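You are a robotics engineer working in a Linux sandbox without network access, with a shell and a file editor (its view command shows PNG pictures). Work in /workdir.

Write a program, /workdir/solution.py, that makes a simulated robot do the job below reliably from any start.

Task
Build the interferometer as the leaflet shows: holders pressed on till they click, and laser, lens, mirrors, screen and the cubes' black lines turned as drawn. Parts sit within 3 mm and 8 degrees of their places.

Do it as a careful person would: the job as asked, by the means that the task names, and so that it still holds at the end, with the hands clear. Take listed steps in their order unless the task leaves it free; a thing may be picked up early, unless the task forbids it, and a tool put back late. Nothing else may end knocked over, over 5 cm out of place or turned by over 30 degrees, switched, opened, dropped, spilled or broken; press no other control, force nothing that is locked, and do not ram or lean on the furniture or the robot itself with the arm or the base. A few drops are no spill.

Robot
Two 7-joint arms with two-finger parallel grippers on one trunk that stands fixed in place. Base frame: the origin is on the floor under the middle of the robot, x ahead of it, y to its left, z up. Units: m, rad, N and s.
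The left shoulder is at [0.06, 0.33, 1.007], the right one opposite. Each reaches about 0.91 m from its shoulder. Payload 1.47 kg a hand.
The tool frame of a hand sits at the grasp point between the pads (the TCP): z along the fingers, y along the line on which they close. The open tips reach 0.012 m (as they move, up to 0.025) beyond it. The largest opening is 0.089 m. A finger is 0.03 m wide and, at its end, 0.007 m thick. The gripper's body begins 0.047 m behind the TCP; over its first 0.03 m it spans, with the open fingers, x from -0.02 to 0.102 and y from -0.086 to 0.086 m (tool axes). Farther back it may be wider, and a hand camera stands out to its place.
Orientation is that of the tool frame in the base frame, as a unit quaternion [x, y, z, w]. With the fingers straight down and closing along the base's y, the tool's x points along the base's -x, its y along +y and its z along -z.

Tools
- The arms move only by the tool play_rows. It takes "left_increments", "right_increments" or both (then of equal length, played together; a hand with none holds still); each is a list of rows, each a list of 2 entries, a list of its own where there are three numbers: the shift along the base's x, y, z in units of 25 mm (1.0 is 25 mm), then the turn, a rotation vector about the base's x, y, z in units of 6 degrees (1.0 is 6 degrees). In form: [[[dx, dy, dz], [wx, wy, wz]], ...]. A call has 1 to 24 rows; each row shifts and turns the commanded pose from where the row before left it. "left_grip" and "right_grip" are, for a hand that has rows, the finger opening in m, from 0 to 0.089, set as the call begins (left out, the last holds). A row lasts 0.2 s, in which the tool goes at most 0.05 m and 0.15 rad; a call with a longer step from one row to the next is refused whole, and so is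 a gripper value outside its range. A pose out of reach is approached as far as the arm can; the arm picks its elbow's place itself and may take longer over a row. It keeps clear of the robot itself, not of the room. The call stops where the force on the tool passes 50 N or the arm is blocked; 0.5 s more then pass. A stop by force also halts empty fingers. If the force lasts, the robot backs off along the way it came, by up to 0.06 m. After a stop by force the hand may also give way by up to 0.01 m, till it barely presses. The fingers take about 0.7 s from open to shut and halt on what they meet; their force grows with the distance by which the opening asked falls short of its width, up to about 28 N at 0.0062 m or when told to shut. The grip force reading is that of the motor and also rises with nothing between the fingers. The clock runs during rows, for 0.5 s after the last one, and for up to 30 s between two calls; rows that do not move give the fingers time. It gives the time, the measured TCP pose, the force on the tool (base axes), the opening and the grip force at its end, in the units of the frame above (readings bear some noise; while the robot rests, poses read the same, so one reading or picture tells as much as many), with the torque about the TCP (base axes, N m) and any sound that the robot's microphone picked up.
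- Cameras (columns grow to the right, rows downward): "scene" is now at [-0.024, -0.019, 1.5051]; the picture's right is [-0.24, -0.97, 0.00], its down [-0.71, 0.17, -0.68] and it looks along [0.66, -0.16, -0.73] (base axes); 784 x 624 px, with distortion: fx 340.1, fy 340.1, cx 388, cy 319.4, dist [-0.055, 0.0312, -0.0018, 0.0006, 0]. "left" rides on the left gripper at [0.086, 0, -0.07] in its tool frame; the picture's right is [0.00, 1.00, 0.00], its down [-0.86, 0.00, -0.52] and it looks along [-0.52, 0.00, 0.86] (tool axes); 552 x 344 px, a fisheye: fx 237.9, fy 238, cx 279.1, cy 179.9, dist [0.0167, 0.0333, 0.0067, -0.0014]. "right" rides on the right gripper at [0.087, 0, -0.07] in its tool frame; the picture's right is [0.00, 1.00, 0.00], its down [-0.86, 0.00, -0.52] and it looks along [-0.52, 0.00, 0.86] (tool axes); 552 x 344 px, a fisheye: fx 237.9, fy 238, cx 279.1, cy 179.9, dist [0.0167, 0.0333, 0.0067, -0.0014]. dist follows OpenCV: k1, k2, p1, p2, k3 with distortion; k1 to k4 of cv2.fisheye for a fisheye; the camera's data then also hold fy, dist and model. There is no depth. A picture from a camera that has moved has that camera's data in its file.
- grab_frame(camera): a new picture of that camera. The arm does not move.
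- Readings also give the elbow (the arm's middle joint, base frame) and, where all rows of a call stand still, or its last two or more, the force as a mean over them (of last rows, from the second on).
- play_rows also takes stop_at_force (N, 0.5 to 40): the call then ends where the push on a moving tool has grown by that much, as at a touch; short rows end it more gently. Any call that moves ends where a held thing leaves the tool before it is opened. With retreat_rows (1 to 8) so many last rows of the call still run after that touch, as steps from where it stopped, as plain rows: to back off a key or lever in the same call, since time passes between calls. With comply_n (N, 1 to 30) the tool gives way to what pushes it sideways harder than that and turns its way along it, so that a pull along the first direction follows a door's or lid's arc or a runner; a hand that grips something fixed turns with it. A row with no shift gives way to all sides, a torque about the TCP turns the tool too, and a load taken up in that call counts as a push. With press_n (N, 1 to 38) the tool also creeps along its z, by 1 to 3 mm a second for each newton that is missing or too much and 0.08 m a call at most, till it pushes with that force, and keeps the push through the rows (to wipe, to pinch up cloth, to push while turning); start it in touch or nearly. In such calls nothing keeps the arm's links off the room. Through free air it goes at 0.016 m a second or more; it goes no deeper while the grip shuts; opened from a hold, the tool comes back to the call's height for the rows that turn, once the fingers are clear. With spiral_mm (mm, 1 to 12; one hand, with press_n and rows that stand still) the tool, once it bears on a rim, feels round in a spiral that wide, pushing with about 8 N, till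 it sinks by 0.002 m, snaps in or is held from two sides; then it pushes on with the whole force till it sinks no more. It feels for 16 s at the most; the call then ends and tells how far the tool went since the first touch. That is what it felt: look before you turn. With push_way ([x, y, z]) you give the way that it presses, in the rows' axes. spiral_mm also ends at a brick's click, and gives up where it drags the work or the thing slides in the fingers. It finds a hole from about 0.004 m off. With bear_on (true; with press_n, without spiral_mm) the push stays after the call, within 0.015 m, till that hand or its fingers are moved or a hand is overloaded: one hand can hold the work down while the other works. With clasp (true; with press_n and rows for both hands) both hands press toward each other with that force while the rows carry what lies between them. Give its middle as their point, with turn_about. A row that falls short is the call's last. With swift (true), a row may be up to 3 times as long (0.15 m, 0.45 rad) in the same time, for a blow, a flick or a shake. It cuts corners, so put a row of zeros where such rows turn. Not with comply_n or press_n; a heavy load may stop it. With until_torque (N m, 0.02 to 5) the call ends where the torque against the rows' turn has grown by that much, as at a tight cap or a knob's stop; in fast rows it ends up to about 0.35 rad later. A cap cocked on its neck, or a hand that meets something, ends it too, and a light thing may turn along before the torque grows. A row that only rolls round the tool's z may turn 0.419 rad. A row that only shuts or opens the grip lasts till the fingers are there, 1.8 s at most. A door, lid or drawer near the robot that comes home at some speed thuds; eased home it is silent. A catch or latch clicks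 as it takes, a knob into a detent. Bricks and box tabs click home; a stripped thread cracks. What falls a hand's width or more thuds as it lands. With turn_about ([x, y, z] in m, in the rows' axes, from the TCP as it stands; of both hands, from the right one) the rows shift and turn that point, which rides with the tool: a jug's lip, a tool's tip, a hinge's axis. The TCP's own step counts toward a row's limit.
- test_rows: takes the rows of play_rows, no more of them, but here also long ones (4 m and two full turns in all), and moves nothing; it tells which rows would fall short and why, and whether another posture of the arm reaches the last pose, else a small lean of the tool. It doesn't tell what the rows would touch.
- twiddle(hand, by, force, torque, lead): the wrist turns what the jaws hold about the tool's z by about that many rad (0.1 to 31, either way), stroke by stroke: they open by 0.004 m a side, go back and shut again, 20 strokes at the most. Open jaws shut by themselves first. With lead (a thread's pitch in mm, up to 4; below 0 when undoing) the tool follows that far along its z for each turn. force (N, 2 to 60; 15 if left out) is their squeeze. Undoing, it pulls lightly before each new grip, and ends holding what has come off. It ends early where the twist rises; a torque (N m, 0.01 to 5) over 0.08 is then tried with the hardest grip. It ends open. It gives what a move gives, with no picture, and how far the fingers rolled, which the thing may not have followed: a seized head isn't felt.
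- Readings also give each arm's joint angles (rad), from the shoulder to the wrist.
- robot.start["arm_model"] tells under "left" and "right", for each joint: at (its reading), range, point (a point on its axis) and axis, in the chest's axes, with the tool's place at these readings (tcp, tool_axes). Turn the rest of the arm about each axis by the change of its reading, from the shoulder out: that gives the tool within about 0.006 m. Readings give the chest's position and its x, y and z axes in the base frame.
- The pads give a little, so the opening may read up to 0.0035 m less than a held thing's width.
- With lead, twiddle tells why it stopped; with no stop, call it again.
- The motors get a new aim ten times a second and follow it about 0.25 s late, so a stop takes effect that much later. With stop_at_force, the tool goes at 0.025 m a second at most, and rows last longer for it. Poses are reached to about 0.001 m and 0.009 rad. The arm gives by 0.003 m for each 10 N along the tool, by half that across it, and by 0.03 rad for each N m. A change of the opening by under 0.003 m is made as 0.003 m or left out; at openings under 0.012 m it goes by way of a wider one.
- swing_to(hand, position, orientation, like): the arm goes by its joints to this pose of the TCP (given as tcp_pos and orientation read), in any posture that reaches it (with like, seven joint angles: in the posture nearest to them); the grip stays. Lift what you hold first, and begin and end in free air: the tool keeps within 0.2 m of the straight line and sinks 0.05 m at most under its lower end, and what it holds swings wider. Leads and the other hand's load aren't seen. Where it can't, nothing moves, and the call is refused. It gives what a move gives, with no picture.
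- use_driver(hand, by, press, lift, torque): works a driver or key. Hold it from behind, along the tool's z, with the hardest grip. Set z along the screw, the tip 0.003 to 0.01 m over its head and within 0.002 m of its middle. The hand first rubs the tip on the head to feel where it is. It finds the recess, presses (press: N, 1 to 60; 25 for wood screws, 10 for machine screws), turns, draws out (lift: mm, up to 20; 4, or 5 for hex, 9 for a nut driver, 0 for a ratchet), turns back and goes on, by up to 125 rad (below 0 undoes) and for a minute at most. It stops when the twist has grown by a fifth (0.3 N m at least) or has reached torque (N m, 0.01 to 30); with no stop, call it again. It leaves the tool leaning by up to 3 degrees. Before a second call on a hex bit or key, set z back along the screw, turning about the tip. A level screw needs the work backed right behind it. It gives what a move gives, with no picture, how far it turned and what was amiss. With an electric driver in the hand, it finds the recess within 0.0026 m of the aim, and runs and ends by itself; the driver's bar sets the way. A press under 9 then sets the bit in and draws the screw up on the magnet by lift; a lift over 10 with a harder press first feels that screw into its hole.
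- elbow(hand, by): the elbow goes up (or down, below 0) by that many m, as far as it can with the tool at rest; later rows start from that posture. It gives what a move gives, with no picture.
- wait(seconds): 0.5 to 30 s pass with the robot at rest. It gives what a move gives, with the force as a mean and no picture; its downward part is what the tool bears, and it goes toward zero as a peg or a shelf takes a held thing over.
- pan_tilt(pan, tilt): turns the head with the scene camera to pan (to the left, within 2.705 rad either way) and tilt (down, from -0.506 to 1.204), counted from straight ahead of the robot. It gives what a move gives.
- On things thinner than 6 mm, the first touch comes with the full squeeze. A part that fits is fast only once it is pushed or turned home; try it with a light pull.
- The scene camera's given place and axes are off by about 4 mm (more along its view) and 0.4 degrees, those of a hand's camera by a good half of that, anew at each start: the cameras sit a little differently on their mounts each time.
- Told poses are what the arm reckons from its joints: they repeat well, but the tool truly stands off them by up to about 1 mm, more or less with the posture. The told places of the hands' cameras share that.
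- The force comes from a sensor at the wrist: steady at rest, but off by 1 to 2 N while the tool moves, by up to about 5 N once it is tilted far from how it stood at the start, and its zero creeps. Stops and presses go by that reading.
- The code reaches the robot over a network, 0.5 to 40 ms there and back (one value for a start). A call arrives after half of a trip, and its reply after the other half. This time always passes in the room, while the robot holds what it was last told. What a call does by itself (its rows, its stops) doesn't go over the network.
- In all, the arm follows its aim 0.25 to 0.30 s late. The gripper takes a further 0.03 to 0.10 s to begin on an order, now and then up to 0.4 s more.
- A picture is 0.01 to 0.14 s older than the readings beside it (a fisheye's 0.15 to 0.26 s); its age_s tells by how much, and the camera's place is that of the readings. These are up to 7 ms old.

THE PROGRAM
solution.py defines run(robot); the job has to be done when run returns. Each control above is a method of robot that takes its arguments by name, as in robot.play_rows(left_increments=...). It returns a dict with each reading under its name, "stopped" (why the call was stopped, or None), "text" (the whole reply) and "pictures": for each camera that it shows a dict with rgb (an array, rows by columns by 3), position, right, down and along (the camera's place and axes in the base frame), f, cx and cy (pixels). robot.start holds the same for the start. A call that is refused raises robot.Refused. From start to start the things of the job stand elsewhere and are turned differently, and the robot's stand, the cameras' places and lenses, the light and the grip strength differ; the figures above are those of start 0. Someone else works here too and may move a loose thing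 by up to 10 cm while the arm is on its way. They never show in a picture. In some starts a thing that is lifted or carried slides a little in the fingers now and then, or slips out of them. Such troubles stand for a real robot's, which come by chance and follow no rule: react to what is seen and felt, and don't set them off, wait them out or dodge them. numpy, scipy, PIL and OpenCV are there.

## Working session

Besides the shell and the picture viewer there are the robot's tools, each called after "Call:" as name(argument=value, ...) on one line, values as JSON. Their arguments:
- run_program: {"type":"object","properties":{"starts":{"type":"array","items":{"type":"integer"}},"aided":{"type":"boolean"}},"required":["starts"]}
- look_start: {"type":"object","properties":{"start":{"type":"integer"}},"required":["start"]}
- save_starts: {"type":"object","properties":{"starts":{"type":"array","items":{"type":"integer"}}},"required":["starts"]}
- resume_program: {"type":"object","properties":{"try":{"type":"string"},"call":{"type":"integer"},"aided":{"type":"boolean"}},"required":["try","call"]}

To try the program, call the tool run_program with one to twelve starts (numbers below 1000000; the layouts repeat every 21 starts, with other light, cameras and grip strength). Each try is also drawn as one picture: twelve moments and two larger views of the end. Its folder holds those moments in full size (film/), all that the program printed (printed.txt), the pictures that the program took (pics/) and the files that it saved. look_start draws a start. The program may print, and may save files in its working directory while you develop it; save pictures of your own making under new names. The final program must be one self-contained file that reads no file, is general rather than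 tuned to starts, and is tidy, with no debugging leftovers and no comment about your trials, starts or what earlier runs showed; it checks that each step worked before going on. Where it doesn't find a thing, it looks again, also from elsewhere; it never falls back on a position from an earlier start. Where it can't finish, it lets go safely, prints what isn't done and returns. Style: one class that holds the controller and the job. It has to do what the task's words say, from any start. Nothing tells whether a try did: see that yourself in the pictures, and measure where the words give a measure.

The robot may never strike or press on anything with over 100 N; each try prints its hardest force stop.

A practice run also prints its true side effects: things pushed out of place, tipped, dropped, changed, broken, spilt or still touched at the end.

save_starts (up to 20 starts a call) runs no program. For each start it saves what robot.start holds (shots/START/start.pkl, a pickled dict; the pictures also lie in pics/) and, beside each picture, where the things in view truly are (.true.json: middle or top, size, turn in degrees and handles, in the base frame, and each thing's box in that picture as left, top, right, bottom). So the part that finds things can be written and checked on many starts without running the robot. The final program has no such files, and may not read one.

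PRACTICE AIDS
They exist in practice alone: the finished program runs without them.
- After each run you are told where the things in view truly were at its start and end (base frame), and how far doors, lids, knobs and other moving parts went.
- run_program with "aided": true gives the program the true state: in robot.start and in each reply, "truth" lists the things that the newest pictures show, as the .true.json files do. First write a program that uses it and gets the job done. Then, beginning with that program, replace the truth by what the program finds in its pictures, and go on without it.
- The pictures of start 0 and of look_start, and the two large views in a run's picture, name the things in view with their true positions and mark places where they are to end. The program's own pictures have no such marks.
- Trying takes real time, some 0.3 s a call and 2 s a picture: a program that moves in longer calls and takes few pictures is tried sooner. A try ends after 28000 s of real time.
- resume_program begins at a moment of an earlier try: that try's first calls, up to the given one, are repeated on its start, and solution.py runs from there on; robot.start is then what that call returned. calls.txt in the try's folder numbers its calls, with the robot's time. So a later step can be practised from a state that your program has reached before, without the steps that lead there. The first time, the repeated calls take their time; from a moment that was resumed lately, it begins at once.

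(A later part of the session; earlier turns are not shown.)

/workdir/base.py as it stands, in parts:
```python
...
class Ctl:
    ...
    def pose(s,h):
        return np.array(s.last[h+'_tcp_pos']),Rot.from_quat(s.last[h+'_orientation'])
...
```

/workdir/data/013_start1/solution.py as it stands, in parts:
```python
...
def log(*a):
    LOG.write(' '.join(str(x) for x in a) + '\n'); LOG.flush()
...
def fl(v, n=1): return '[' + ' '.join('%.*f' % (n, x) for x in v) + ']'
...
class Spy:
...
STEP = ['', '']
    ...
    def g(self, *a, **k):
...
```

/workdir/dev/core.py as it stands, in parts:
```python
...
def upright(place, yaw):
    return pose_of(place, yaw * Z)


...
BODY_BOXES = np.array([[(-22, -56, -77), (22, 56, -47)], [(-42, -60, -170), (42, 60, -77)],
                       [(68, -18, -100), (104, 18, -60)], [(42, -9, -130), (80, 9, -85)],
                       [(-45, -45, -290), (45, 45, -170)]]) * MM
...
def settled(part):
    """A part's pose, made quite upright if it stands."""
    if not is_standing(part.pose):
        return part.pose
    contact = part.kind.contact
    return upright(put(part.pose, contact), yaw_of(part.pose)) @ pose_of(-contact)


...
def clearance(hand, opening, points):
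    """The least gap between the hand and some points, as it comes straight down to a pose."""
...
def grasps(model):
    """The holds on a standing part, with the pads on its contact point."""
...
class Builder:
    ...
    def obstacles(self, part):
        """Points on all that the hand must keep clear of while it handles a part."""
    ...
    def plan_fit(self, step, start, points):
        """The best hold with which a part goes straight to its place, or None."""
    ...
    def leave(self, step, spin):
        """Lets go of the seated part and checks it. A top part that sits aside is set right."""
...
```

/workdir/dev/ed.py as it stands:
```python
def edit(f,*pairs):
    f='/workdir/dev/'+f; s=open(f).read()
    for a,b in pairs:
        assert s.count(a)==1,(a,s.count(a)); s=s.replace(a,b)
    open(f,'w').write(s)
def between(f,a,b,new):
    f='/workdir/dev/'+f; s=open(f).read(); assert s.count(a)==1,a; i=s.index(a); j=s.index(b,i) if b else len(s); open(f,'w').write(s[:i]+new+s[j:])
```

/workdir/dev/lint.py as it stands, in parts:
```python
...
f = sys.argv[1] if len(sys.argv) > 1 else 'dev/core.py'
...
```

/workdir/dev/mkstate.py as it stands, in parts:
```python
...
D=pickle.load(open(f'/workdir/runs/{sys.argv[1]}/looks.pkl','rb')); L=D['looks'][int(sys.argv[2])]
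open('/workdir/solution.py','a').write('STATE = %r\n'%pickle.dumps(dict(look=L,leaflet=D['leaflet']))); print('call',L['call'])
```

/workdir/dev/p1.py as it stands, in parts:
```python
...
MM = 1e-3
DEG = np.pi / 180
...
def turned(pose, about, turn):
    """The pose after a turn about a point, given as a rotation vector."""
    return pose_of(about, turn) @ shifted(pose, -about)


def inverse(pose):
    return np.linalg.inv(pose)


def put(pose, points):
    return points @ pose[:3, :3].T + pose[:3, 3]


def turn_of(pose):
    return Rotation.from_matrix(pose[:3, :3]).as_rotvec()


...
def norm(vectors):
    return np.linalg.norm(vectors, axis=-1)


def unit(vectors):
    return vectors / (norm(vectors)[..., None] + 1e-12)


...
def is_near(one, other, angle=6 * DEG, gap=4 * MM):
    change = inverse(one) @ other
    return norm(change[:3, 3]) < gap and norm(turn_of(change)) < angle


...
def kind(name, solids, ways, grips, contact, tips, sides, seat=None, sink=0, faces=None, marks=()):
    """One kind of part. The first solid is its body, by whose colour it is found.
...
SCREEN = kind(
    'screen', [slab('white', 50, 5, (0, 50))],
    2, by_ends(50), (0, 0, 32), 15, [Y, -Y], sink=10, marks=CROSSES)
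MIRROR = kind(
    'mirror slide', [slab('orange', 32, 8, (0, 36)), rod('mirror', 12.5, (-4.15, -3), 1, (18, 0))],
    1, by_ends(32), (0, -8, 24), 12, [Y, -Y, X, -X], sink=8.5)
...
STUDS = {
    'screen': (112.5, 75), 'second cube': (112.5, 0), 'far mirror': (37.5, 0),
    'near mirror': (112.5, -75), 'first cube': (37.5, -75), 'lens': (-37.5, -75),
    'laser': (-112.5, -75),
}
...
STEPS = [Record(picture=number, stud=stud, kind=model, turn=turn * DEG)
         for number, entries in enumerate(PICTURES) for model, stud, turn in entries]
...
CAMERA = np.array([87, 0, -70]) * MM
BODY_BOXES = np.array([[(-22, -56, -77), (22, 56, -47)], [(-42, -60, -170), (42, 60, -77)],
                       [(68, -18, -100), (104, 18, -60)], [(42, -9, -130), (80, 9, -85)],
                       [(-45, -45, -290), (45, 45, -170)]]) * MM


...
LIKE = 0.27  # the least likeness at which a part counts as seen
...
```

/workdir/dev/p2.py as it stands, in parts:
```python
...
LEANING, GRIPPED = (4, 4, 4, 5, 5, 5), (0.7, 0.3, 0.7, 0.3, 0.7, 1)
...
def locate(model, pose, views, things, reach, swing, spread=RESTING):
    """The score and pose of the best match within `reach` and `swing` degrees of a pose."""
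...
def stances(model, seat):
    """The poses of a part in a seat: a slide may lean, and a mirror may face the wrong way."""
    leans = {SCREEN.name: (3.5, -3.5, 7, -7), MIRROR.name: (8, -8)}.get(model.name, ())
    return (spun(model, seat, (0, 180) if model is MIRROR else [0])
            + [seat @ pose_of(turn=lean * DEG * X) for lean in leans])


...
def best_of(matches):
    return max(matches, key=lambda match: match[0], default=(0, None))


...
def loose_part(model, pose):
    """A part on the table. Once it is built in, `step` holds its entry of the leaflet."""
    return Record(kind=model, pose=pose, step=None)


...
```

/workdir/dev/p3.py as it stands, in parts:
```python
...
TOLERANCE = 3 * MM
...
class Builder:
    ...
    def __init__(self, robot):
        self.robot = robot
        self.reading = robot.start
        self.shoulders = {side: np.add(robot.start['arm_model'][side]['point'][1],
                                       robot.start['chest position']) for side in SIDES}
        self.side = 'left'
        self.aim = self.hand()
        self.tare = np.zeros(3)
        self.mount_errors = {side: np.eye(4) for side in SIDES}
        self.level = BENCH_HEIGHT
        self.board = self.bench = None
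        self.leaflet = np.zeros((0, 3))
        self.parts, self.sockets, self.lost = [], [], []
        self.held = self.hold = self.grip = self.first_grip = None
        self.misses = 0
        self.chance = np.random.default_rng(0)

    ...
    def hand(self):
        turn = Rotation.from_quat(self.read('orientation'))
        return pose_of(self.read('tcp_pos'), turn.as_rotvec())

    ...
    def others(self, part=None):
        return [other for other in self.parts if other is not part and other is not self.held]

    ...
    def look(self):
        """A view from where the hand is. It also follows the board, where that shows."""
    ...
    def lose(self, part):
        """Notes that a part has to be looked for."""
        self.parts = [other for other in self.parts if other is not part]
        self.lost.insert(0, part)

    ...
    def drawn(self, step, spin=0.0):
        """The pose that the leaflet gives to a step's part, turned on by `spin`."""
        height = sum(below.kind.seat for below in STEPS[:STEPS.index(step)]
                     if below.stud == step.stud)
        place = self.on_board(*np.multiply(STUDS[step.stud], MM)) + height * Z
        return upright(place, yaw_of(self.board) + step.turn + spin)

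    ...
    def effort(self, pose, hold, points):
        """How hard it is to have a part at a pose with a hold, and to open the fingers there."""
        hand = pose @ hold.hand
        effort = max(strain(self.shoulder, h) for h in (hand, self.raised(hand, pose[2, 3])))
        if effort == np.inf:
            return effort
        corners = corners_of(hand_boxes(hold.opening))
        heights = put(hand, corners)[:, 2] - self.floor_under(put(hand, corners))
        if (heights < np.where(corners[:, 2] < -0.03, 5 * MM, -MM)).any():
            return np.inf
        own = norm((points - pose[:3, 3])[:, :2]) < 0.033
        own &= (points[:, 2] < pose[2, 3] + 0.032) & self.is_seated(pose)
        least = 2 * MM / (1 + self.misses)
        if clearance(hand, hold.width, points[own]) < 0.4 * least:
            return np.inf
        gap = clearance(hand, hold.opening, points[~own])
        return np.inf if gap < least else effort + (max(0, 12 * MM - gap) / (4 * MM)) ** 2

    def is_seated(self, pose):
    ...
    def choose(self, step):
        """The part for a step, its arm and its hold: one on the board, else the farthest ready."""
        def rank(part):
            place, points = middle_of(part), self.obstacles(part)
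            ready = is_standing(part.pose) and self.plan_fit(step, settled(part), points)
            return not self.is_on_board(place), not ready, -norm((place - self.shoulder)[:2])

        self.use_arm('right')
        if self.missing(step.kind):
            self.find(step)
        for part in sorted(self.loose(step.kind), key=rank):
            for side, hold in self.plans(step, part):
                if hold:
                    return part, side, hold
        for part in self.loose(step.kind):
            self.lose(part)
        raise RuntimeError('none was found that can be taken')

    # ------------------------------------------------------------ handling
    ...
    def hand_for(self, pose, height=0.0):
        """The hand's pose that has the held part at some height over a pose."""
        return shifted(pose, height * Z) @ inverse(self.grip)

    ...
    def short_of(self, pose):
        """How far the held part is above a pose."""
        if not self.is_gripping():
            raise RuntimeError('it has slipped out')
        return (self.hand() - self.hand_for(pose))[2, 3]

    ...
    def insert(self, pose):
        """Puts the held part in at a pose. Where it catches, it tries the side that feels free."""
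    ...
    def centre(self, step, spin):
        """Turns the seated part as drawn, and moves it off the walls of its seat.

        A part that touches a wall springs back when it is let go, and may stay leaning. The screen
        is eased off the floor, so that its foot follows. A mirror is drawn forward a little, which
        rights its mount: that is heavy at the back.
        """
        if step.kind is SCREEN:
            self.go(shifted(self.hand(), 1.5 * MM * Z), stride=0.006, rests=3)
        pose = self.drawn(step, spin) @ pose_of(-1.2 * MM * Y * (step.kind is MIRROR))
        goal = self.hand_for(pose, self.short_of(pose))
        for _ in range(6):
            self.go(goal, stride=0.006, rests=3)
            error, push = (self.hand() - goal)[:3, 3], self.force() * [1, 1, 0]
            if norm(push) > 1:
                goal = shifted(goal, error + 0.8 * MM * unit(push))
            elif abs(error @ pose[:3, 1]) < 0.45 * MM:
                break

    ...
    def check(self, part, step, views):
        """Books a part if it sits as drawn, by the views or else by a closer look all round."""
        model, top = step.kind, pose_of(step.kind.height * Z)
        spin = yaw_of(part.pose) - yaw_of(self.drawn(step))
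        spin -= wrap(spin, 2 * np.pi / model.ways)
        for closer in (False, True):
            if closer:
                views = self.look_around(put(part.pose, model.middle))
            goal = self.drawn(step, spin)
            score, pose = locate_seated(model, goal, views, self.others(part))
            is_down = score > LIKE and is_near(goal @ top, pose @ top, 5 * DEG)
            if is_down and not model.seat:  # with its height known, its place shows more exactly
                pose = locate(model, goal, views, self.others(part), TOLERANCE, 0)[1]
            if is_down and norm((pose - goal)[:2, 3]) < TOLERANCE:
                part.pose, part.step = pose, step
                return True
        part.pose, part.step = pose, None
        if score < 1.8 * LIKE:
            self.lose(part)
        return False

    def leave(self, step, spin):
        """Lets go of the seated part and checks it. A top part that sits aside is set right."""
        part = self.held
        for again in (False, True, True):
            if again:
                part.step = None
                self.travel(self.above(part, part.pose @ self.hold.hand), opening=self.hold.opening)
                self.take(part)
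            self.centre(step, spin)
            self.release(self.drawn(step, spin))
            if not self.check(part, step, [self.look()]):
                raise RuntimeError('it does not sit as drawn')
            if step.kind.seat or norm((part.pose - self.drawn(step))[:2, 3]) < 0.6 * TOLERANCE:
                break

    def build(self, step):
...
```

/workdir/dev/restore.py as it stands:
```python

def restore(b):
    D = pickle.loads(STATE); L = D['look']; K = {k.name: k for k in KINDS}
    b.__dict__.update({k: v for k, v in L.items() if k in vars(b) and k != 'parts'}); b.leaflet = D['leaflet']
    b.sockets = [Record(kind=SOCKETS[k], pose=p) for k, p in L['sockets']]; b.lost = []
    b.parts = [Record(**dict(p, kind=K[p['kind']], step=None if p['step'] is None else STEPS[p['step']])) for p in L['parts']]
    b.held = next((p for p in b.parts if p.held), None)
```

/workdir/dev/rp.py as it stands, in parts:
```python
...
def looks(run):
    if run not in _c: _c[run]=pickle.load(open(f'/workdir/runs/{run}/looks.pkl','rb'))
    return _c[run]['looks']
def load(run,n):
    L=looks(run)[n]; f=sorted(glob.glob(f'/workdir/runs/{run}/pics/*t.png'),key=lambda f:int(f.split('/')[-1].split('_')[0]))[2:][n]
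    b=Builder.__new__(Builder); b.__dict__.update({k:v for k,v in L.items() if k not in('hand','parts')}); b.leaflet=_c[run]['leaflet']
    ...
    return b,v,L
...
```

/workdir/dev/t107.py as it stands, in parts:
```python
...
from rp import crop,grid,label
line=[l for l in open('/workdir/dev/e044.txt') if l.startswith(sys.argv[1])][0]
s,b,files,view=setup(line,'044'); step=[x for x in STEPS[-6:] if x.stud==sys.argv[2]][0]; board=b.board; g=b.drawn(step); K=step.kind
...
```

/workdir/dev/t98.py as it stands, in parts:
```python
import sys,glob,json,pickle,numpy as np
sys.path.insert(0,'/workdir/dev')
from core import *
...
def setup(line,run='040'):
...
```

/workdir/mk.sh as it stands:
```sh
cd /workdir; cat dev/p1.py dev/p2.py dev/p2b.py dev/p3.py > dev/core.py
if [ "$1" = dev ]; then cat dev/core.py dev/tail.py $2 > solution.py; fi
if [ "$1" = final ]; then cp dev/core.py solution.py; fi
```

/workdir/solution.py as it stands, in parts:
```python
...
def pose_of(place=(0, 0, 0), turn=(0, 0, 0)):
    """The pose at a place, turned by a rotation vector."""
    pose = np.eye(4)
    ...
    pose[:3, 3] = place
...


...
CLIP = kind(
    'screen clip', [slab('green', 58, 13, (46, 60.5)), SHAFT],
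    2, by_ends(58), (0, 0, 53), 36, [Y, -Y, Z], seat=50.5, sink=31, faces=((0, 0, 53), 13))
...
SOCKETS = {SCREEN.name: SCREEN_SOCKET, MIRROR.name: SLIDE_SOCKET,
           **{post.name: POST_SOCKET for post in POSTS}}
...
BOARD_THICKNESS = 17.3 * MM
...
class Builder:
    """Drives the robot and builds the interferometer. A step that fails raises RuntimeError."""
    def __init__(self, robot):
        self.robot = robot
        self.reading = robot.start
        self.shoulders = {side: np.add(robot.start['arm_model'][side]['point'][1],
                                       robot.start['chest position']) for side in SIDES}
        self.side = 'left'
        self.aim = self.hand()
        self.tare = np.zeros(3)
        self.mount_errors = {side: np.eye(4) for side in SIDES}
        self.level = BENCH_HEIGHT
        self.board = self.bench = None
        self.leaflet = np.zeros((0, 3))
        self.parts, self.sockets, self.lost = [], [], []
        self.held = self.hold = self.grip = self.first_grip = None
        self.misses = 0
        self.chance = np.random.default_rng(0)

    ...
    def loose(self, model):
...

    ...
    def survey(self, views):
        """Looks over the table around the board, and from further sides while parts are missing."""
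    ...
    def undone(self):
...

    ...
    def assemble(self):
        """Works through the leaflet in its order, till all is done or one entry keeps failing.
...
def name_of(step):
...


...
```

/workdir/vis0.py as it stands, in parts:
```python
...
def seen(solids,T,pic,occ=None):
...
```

View /workdir/v/a.png

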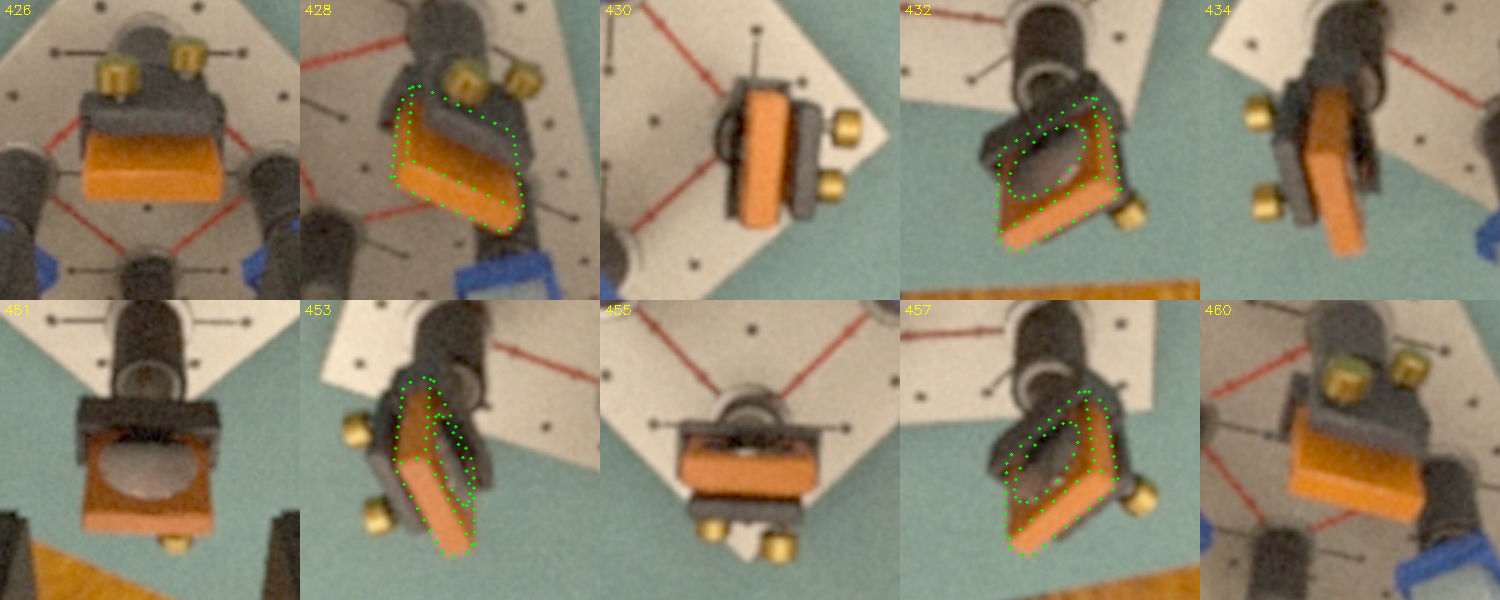

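```bash
cd /workdir && for p in p1 p2 p3; do cp dev/$p.py dev/old/${p}_044.py; done; cat > /tmp/e3.py <<'EOF'
import sys; sys.path.insert(0,'dev')
from ed import *
edit('p1.py',
('''BODY_BOXES = np.array([[(-22, -56, -77), (22, 56, -47)], [(-42, -60, -170), (42, 60, -77)],
                       [(68, -18, -100), (104, 18, -60)], [(42, -9, -130), (80, 9, -85)],
                       [(-45, -45, -290), (45, 45, -170)]]) * MM
''','''BODY_BOXES = MM * np.array([
    [(-26, -56, -77), (26, 56, -47)], [(-42, -60, -170), (42, 60, -77)],
    [(68, -18, -100), (104, 18, -60)], [(42, -9, -130), (80, 9, -85)],
    [(-57, -17, -123), (-34, 17, -81)], [(-45, -45, -290), (45, 45, -170)]])
'''))
edit('p3.py',
('''        self.parts, self.sockets, self.lost = [], [], []
''','''        self.parts, self.sockets, self.lost = [], [], []
        self.blocked = []  # poses that the hand did not get down to
        self.tilts = {stud: np.zeros(3) for stud in STUDS}  # for letting go of the top parts
'''),
('''        gap = clearance(hand, hold.opening, points[~own])
''','''        gap = clearance(hand, hold.opening, points[~own])
        effort += 6 * sum(is_near(hand, other, 15 * DEG, 0.025) for other in self.blocked)
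'''),
('''            self.lose(part)
            raise RuntimeError('the fingers met something')
''','''            self.blocked.append(hand)
            self.lose(part)
            raise RuntimeError('the hand met something')
'''),
('''        goal = self.hand_for(pose, self.short_of(pose))
        for _ in range(6):
''','''        pose = turned(pose, put(pose, -0.03 * Z), self.tilts[step.stud])
        goal = self.hand_for(pose, self.short_of(pose))
        for _ in range(6):
'''),
('''            elif abs(error @ pose[:3, 1]) < 0.45 * MM:
''','''            elif abs(error @ pose[:3, 1]) < 0.45 * MM and is_near(goal, self.hand(), 0.6 * DEG):
'''),
('''        part.pose, part.step = pose, None
        if score < 1.8 * LIKE:
            self.lose(part)
        return False
''','''        part.pose, part.step = pose, None
        if score < 1.8 * LIKE:
            self.lose(part)
        elif model in (SCREEN, MIRROR):
            part.pose = best_of(locate(model, stance, views, self.others(part), 0.002, 10, LEANING)
                                for stance in stances(model, goal))[1]
        return False
'''),
('''        """Lets go of the seated part and checks it. A top part that sits aside is set right."""
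        part = self.held
''','''        """Lets go of the seated part and checks it.

        A top part that has tipped aside is gripped again, and then held a little the other way.
        """
        part, middle = self.held, step.kind.height / 2 * Z
'''),
('''            if not self.check(part, step, [self.look()]):
                raise RuntimeError('it does not sit as drawn')
            if step.kind.seat or norm((part.pose - self.drawn(step))[:2, 3]) < 0.6 * TOLERANCE:
                break
''','''            sits = self.check(part, step, [self.look()])
            back = np.cross(put(part.pose, middle) - put(self.drawn(step), middle), Z)
            has_tipped = not step.kind.seat and 0.6 < norm(back) / TOLERANCE < 3
            if has_tipped:
                self.tilts[step.stud] = 0.7 * self.tilts[step.stud] + 1.5 * DEG * unit(back)
            if not sits:
                raise RuntimeError('it does not sit as drawn')
            if not has_tipped:
                break
'''))
edit('p2.py',('(3.5, -3.5, 7, -7)','(4, -4, 8, -8)'))
EOF
python3 /tmp/e3.py; sh mk.sh; python3 dev/lint.py; grep -n "^RACKED\|^TOPPLING\|^POSTS\|^SLIDES" dev/p1.py; cat > dev/t111.py <<'EOF'
import sys; sys.path.insert(0,'/workdir/dev')
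from t98 import *
line=[l for l in open('/workdir/dev/e044.txt') if l.startswith(sys.argv[1])][0]
s,b,files,view=setup(line,'044'); step=[x for x in STEPS[-6:] if x.stud==sys.argv[2]][0]; board=b.board; K=step.kind
def job(ns):
    V=[view(f,0.089) for f in files if f.split('/')[-1].split('_')[0] in ns.split(',')]
    b.board=[v.board for v in V if v.board is not None][-1]; g=b.drawn(step)
    part=loose_part(K,g); b.parts=[Record(kind=x.kind,pose=b.drawn(x),step=x) for x in STEPS[:STEPS.index(step)]]+[part]
    b.look_around=lambda p:V[1:]; r=b.check(part,step,V[:1]); e=inverse(g)@part.pose
    return f'{ns} {r} foot {(e[:3,3]/MM).round(1)} top {(put(e,K.height*Z)/MM).round(1)} turn {(turn_of(e)/DEG).round(1)} lost {len(b.lost)}'
print('\n'.join(Pool(4,maxtasksperchild=1).map(job,sys.argv[3:],1)))
EOF
python3 dev/t111.py 134 screen 946,948,950,952,954 997,999,1001,1003,1005 1021,1023,1025,1027,1029 972,974,976,978,980 1045,1048,1050,1052,1054 1070,1072,1074,1076,1078 1092,1094,1096,1098,1100 1138,1140,1142,1144,1146; python3 dev/t111.py 133 "near mirror" 426,428,430,432,434 451,453,455,457,460 476,478,480,482,485;  python3 dev/t111.py 133 "far mirror" 374,376,378,380,382
```

```text
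unused globals []
unknown attrs set() unused set()
long lines []
343:POSTS = [LENS, CRADLE, CLIP, STAGE, MOUNT]
344:TOPPLING = POSTS + [SCREEN]
345:RACKED = TOPPLING + [MIRROR]
946,948,950,952,954 False foot [-0.1 -0.6  0.5] top [-0.4 -7.2 50. ] turn [ 7.6 -0.3 -0. ] lost 0
997,999,1001,1003,1005 False foot [-0.7 -1.   0.2] top [-0.2 -5.9 49.9] turn [5.7 0.5 0.3] lost 0
1021,1023,1025,1027,1029 False foot [-0.8 -0.9  0.3] top [-0.3 -7.7 49.9] turn [ 7.8  0.6 -0.2] lost 0
972,974,976,978,980 False foot [-0.8 -0.8  0.4] top [-1.  -7.4 49.9] turn [ 7.6 -0.2 -0.8] lost 0
1045,1048,1050,1052,1054 False foot [-0.4 -0.9  0.1] top [-0.5 -5.4 49.9] turn [ 5.1 -0.1 -0.7] lost 0
1070,1072,1074,1076,1078 False foot [-0.5 -0.1  0.6] top [-0.5 -7.5 50. ] turn [ 8.5 -0.   0.3] lost 0
1092,1094,1096,1098,1100 False foot [-0.5 -0.2  0.2] top [-0.7 -7.1 49.7] turn [ 8.  -0.2 -0.7] lost 0
1138,1140,1142,1144,1146 False foot [ 0.1 -0.   0.3] top [ 0.3 -4.9 50. ] turn [5.6 0.2 0.2] lost 0
426,428,430,432,434 False foot [0.2 1.7 0.4] top [ 0.2  3.6 36.3] turn [-2.9 -0.  -1.1] lost 0
451,453,455,457,460 False foot [0.3 1.8 0.2] top [ 0.3  3.3 36.1] turn [-2.3  0.1 -1.2] lost 0
476,478,480,482,485 False foot [0.3 1.  0.5] top [ 0.7  3.1 36.5] turn [-3.2  0.6 -1.1] lost 0
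374,376,378,380,382 False foot [-1.2  2.5  0.3] top [-0.7  7.1 36. ] turn [-7.4  0.8  0.2] lost 0
```

```bash
cd /workdir && cat > dev/t112.py <<'EOF'
import sys; sys.path.insert(0,'/workdir/dev')
from t98 import *
line=[l for l in open('/workdir/dev/e044.txt') if l.startswith(sys.argv[1])][0]
s,b,files,view=setup(line,'044'); V=[view(f) for f in files[:9]]; rest=iter(V[5:])
b.side='right'; b.mount_errors['right']=inverse(V[0].told)@V[0].pose; b.level=b.board[2,3]-BOARD_THICKNESS
b.look_at=lambda *a,**k:next(rest); b.survey(V[:4]); print(len(b.parts),len(b.sockets))
for step in STEPS[:int(sys.argv[2])]:
    p=b.loose(step.kind)[0]; p.step=step; p.pose=b.drawn(step)@pose_of(-1.8*MM*Y*(step.kind is CLIP and s==134))
d={k:v for k,v in vars(b).items() if k in('side','mount_errors','level','board','bench')}
d['parts']=[dict(vars(p),kind=p.kind.name,held=False,step=None if p.step is None else STEPS.index(p.step)) for p in b.parts]
d['sockets']=[(next(n for n in SOCKETS if SOCKETS[n] is x.kind),x.pose) for x in b.sockets]
open('/workdir/solution.py','a').write('STATE = %r\n'%pickle.dumps(dict(look=d,leaflet=b.leaflet))); print([name_of(x) for x in b.undone()])
EOF
cat dev/restore.py - > dev/h_again.py <<'EOF'
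def harness(b):
    restore(b); b.aim = b.hand(); ck = Builder.check
    def check(self, part, step, views):
        r = ck(self, part, step, views); e = inverse(self.drawn(step)) @ part.pose
        log('RES', STEP[0], step.stud, r, 'foot', fl(e[:3, 3] / MM), 'top', fl(put(e, step.kind.height * Z) / MM), 'bias', fl(self.drawn(step)[:3, :3].T @ self.tilts[step.stud] / DEG)); return r
    Builder.check = check
    for i in range(4):
        b.assemble(); log('RES --- round')
        b.tilts = {s: np.zeros(3) for s in STUDS}
        if i < 3:
            for p in b.parts:
                if p.kind in (SCREEN, MIRROR): p.step = None
EOF
sh mk.sh dev dev/h_again.py; python3 dev/t112.py 134 17; sed -n 862,872p runs/044_start134/calls.txt
```

```text
20 10
['the screen for the screen', 'the mirror slide for the far mirror', 'the mirror slide for the near mirror']
862 2614.7 s play_rows
863 2619.0 s play_rows
864 2619.0 s grab_frame
865 2621.9 s play_rows
866 2623.3 s play_rows
867 2624.7 s play_rows
868 2626.0 s play_rows
869 2627.8 s play_rows
870 2627.8 s grab_frame
871 2632.1 s play_rows
872 2632.1 s grab_frame
```

Call:
resume_program(try="044_start134", call=869)

```text
start 134: the program ran to its end; ended at 7109 s after 1932 calls; force stops 1, the hardest at 50 N; side effects: none; picture: runs/051_start134/film.png
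truly, at the start (base frame, m): breadboard middle [0.741, -0.235, 0.752], turned -86.0 degrees; laser cradle middle [0.719, 0.075, 0.773], turned -89.0 degrees; lens post middle [0.72, -0.015, 0.785], turned -89.0 degrees; cube table middle [0.576, -0.017, 0.773], turned -89.0 degrees; kinematic mount middle [0.658, -0.016, 0.783], turned -89.0 degrees; kinematic mount middle [0.657, 0.074, 0.783], turned -89.0 degrees; cube table middle [0.792, -0.014, 0.773], turned -89.0 degrees; screen clip middle [0.575, 0.073, 0.775], turned -89.0 degrees; laser module middle [0.549, -0.317, 0.752], turned -69.0 degrees; beam splitter cube middle [0.557, -0.102, 0.752], turned -109.0 degrees; mirror slide middle [0.599, -0.584, 0.763], turned -89.0 degrees; beam splitter cube middle [0.572, -0.248, 0.752], turned -80.0 degrees; mirror slide middle [0.664, -0.583, 0.763], turned -89.0 degrees; viewing screen middle [0.729, -0.582, 0.77], turned -89.0 degrees; click-on post holder middle [0.562, -0.441, 0.761], turned -118.0 degrees; click-on post holder middle [0.633, -0.429, 0.761], turned -103.0 degrees
truly, at the end (base frame, m): breadboard middle [0.741, -0.235, 0.752], turned -86.0 degrees; laser cradle middle [0.655, -0.129, 0.797], turned -86.0 degrees; lens post middle [0.661, -0.204, 0.809], turned 5.0 degrees; cube table middle [0.576, -0.017, 0.773], turned -89.0 degrees; kinematic mount middle [0.658, -0.016, 0.783], turned -89.0 degrees; kinematic mount middle [0.657, 0.074, 0.783], turned -89.0 degrees; cube table middle [0.792, -0.014, 0.773], turned -89.0 degrees; screen clip middle [0.765, -0.276, 0.787], turned 93.0 degrees; laser module middle [0.549, -0.317, 0.752], turned -69.0 degrees; beam splitter cube middle [0.557, -0.102, 0.752], turned -109.0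 degrees; mirror slide middle [0.599, -0.584, 0.763], turned -91.0 degrees; beam splitter cube middle [0.572, -0.248, 0.752], turned -80.0 degrees; mirror slide middle [0.664, -0.583, 0.763], turned -89.0 degrees; click-on post holder middle [0.661, -0.204, 0.778], turned -88.0 degrees; click-on post holder middle [0.742, -0.273, 0.778], turned -29.0 degrees; click-on post holder middle [0.667, -0.278, 0.778], turned -103.0 degrees
en for the screen: it does not go home
the screen for the screen: it does not go home
the screen for the screen: it does not go home
the screen for the screen: it does not go home
the screen for the screen: it does not go home
the screen for the screen: it does not go home
the screen for the screen: it does not go home
the screen for the screen: it does not go home
the screen for the screen: it does not go home
the screen for the screen: it does not go home
the screen for the screen: it does not go home
the screen for the screen: it does not go home
the screen for the screen: it does not go home
the screen for the screen: it does not go home
the screen for the screen: it does not go home
the screen for the screen: it does not go home
the screen for the screen: it does not go home
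the screen for the screen: it does not go home
the screen for the screen: it does not go home
the screen for the screen: it does not go home
the screen for the screen: it does not go home
the screen for the screen: it does not go home
the screen for the screen: it does not go home
the screen for the screen: it does not go home
the screen for the screen: it does not go home
the screen for the screen: it does not go home
the screen for the screen: it does not go home
the screen for the screen: it does not go home
the screen for the screen: it does not go home
the screen for the screen: it does not go home
the screen for the screen: it does not go home
the screen for the screen: it does not go home
the screen for the screen: it does not go home
the screen for the screen: it does not go home
the screen for the screen: it does not go home
the screen for the screen: it does not go home
the screen for the screen: none was found that can be taken
the screen for the screen: none was found that can be taken
the screen for the screen: none was found that can be taken
the screen for the screen: none was found that can be taken
the screen for the screen: none was found that can be taken
the screen for the screen: none was found that can be taken
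the screen for the screen: none was found that can be taken
the screen for the screen: none was found that can be taken
the screen for the screen: none was found that can be taken
the screen for the screen: none was found that can be taken
the screen for the screen: none was found that can be taken
the screen for the screen: none was found that can be taken
the screen for the screen: none was found that can be taken
real 9282 s, cpu 3471 s, calls 1932
```

```bash
cd /workdir && d=$(ls -d runs/05*_start134 | tail -1); grep -E "^RES|^!!" $d/log.txt | cut -c1-140
```

```text
!! ['screen@screen', 'approach'] the arm fell short
!! ['screen@screen', 'insert'] it does not go home
!! ['screen@screen', 'insert'] it does not go home
!! ['screen@screen', 'insert'] it does not go home
!! ['screen@screen', 'insert'] it does not go home
!! ['screen@screen', 'insert'] it does not go home
!! ['screen@screen', 'insert'] it does not go home
!! ['screen@screen', 'insert'] it does not go home
!! ['screen@screen', 'insert'] it does not go home
!! ['screen@screen', 'insert'] it does not go home
!! ['screen@screen', 'insert'] it does not go home
!! ['screen@screen', 'insert'] it does not go home
!! ['screen@screen', 'insert'] it does not go home
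!! ['screen@screen', 'insert'] it does not go home
!! ['screen@screen', 'insert'] it does not go home
!! ['screen@screen', 'insert'] it does not go home
!! ['screen@screen', 'insert'] it does not go home
!! ['screen@screen', 'insert'] it does not go home
!! ['screen@screen', 'insert'] it does not go home
!! ['screen@screen', 'insert'] it does not go home
!! ['screen@screen', 'insert'] it does not go home
!! ['screen@screen', 'insert'] it does not go home
!! ['screen@screen', 'insert'] it does not go home
!! ['screen@screen', 'insert'] it does not go home
!! ['screen@screen', 'insert'] it does not go home
!! ['screen@screen', 'insert'] it does not go home
RES --- round
!! ['screen@screen', 'insert'] it does not go home
!! ['screen@screen', 'insert'] it does not go home
!! ['screen@screen', 'insert'] it does not go home
!! ['screen@screen', 'insert'] it does not go home
!! ['screen@screen', 'insert'] it does not go home
!! ['screen@screen', 'insert'] it does not go home
!! ['screen@screen', 'insert'] it does not go home
!! ['screen@screen', 'insert'] it does not go home
!! ['screen@screen', 'insert'] it does not go home
!! ['screen@screen', 'insert'] it does not go home
!! ['screen@screen', 'insert'] it does not go home
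!! ['screen@screen', 'insert'] it does not go home
!! ['screen@screen', 'insert'] it does not go home
!! ['screen@screen', 'insert'] it does not go home
!! ['screen@screen', 'insert'] it does not go home
!! ['screen@screen', 'insert'] it does not go home
!! ['screen@screen', 'insert'] it does not go home
!! ['screen@screen', 'insert'] it does not go home
!! ['screen@screen', 'insert'] it does not go home
!! ['screen@screen', 'insert'] it does not go home
!! ['screen@screen', 'insert'] it does not go home
!! ['screen@screen', 'insert'] it does not go home
!! ['screen@screen', 'insert'] it does not go home
!! ['screen@screen', 'insert'] it does not go home
!! ['screen@screen', 'insert'] it does not go home
!! ['screen@screen', 'insert'] it does not go home
!! ['screen@screen', 'approach'] none was found that can be taken
RES --- round
!! ['screen@screen', 'approach'] none was found that can be taken
!! ['screen@screen', 'approach'] none was found that can be taken
!! ['screen@screen', 'approach'] none was found that can be taken
!! ['screen@screen', 'approach'] none was found that can be taken
!! ['screen@screen', 'approach'] none was found that can be taken
!! ['screen@screen', 'approach'] none was found that can be taken
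!! ['screen@screen', 'approach'] none was found that can be taken
!! ['screen@screen', 'approach'] none was found that can be taken
!! ['screen@screen', 'approach'] none was found that can be taken
!! ['screen@screen', 'approach'] none was found that can be taken
!! ['screen@screen', 'approach'] none was found that can be taken
!! ['screen@screen', 'approach'] none was found that can be taken
RES --- round
RES --- round
```

```bash
cd /workdir && sh mk.sh final && python3 dev/lint.py && python3 -c "import solution" && cp solution.py dev/final052.py && diff dev/final044.py solution.py; cat > dev/t113.py <<'EOF'
import sys,re; sys.path.insert(0,'/workdir/dev')
from rp import *
import core
from multiprocessing import Pool
NEW=core.BODY_BOXES.copy(); OLD=np.delete(NEW,4,0); OLD[0,:,0]=[-.022,.022]
def one(run):
    L=looks(run); seen=set(); out=[]; n_ok=0
    for n,l in enumerate(L):
        if l['phase']!='approach' or l['step'] in seen or l['side']!='right': continue
        seen.add(l['step']); step=next(s for s in STEPS if s.kind.name+'@'+s.stud==l['step']); b,v,_=load(run,n); b.blocked=[]; b.misses=0
        if not b.loose(step.kind): continue
        part=min(b.loose(step.kind),key=lambda p:norm((p.pose-l['hand'])[:2,3])); pts=b.obstacles(part); c=[]
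        for boxes in (OLD,NEW):
            core.BODY_BOXES=boxes; h=b.plan_fit(step,settled(part),pts); c.append(h.cost if h else np.inf)
        if c[1]>c[0]+0.3: out.append(f"{l['step']} {c[0]:.1f}->{c[1]:.1f}")
        else: n_ok+=1
    return f'{run} same {n_ok} {out}'
if __name__=='__main__':
    print('\n'.join(Pool(4).map(one,[d.split('/')[-1] for d in sorted(glob.glob('/workdir/runs/042_start*')+glob.glob('/workdir/runs/037_start9*'))],1)))
EOF
timeout 200 python3 dev/t113.py
```

```text
unused globals []
unknown attrs set() unused set()
long lines []
366,368c366,369
< BODY_BOXES = np.array([[(-22, -56, -77), (22, 56, -47)], [(-42, -60, -170), (42, 60, -77)],
<                        [(68, -18, -100), (104, 18, -60)], [(42, -9, -130), (80, 9, -85)],
<                        [(-45, -45, -290), (45, 45, -170)]]) * MM
---
> BODY_BOXES = MM * np.array([
>     [(-26, -56, -77), (26, 56, -47)], [(-42, -60, -170), (42, 60, -77)],
>     [(68, -18, -100), (104, 18, -60)], [(42, -9, -130), (80, 9, -85)],
>     [(-57, -17, -123), (-34, 17, -81)], [(-45, -45, -290), (45, 45, -170)]])
810c811
<     leans = {SCREEN.name: (3.5, -3.5, 7, -7), MIRROR.name: (8, -8)}.get(model.name, ())
---
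>     leans = {SCREEN.name: (4, -4, 8, -8), MIRROR.name: (8, -8)}.get(model.name, ())
1198a1200,1201
>         self.blocked = []  # poses that the hand did not get down to
>         self.tilts = {stud: np.zeros(3) for stud in STUDS}  # for letting go of the top parts
1587a1591
>         effort += 6 * sum(is_near(hand, other, 15 * DEG, 0.025) for other in self.blocked)
1795a1800
>             self.blocked.append(hand)
1797c1802
<             raise RuntimeError('the fingers met something')
---
>             raise RuntimeError('the hand met something')
1981a1987
>         pose = turned(pose, put(pose, -0.03 * Z), self.tilts[step.stud])
1988c1994
<             elif abs(error @ pose[:3, 1]) < 0.45 * MM:
---
>             elif abs(error @ pose[:3, 1]) < 0.45 * MM and is_near(goal, self.hand(), 0.6 * DEG):
2046a2053,2055
>         elif model in (SCREEN, MIRROR):
>             part.pose = best_of(locate(model, stance, views, self.others(part), 0.002, 10, LEANING)
>                                 for stance in stances(model, goal))[1]
2050,2051c2059,2063
<         """Lets go of the seated part and checks it. A top part that sits aside is set right."""
<         part = self.held
---
>         """Lets go of the seated part and checks it.
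> 
>         A top part that has tipped aside is gripped again, and then held a little the other way.
>         """
>         part, middle = self.held, step.kind.height / 2 * Z
2059c2071,2076
<             if not self.check(part, step, [self.look()]):
---
>             sits = self.check(part, step, [self.look()])
>             back = np.cross(put(part.pose, middle) - put(self.drawn(step), middle), Z)
>             has_tipped = not step.kind.seat and 0.6 < norm(back) / TOLERANCE < 3
>             if has_tipped:
>                 self.tilts[step.stud] = 0.7 * self.tilts[step.stud] + 1.5 * DEG * unit(back)
>             if not sits:
2061c2078
<             if step.kind.seat or norm((part.pose - self.drawn(step))[:2, 3]) < 0.6 * TOLERANCE:
---
>             if not has_tipped:
037_start93 same 20 []
037_start94 same 19 ['beam splitter cube@first cube 1.9->3.7']
037_start95 same 20 []
037_start96 same 20 []
037_start97 same 20 []
037_start98 same 20 []
037_start99 same 14 []
042_start120 same 20 []
042_start121 same 20 []
042_start122 same 20 []
042_start123 same 20 []
042_start124 same 20 []
042_start125 same 10 []
042_start126 same 20 []
042_start127 same 20 []
042_start128 same 20 []
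042_start129 same 19 ['beam splitter cube@second cube 2.0->2.4']
```

```bash
cd /workdir && cat > dev/t114.py <<'EOF'
import sys,pickle; sys.path.insert(0,'/workdir/dev')
from core import *
st=pickle.load(open('/workdir/shots/134/start.pkl','rb'))
for stud,offs in (('screen',[-4.5]),('near mirror',[2.4,2.2,0.5]),('second cube',[0.4])):
    b=Builder(Record(start=st)); b.side='right'; b.board=upright((.741,-.235,.752),-86*DEG)
    step=[s for s in STEPS[-6:] if s.stud==stud][0]; g=b.drawn(step); part=loose_part(step.kind,g); b.parts=[part]; b.held=part
    b.hold=grasps(step.kind)[8]; b.grip=inverse(b.hold.hand); b.aim=g@b.hold.hand
    b.hand=lambda:b.aim; b.force=lambda:np.zeros(3); b.is_gripping=lambda:True; b.unwind=lambda:None
    def move(*goals,**k): b.aim=goals[-1]; return True
    def fingers(w):
        if b.held: e=inverse(g)@b.aim@b.grip; print('  let go: foot',(e[:3,3]/MM).round(1),'top',(put(e,step.kind.height*Z)/MM).round(1))
    it=iter(offs+[0])
    def check(p,s,v): o=next(it); p.pose=g@pose_of(o*MM*Y); print('  seen at',o); return abs(o)<3
    b.move=move; b.set_fingers=fingers; b.look=lambda:None; b.check=check; print(stud)
    try: b.leave(step,0.0)
    except RuntimeError as e: print('  ',e); b.held=part; b.aim=g@b.hold.hand; b.leave(step,0.0)
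EOF
timeout 100 python3 dev/t114.py
```

```text
screen
  let go: foot [0.  0.  1.5] top [ 0.   0.  51.5]
  seen at -4.5
   it does not sit as drawn
  let go: foot [0.  0.8 1.5] top [ 0.   2.1 51.5]
  seen at 0
near mirror
  let go: foot [ 0.  -1.2 -0. ] top [ 0.  -1.2 36. ]
  seen at 2.4
  let go: foot [ 0.  -2.   0.3] top [ 0.  -2.9 36.2]
  seen at 2.2
  let go: foot [ 0.  -2.5  0.4] top [ 0.  -4.1 36.4]
  seen at 0.5
second cube
  let go: foot [ 0.  0. -0.] top [ 0.   0.  25.1]
  seen at 0.4
```

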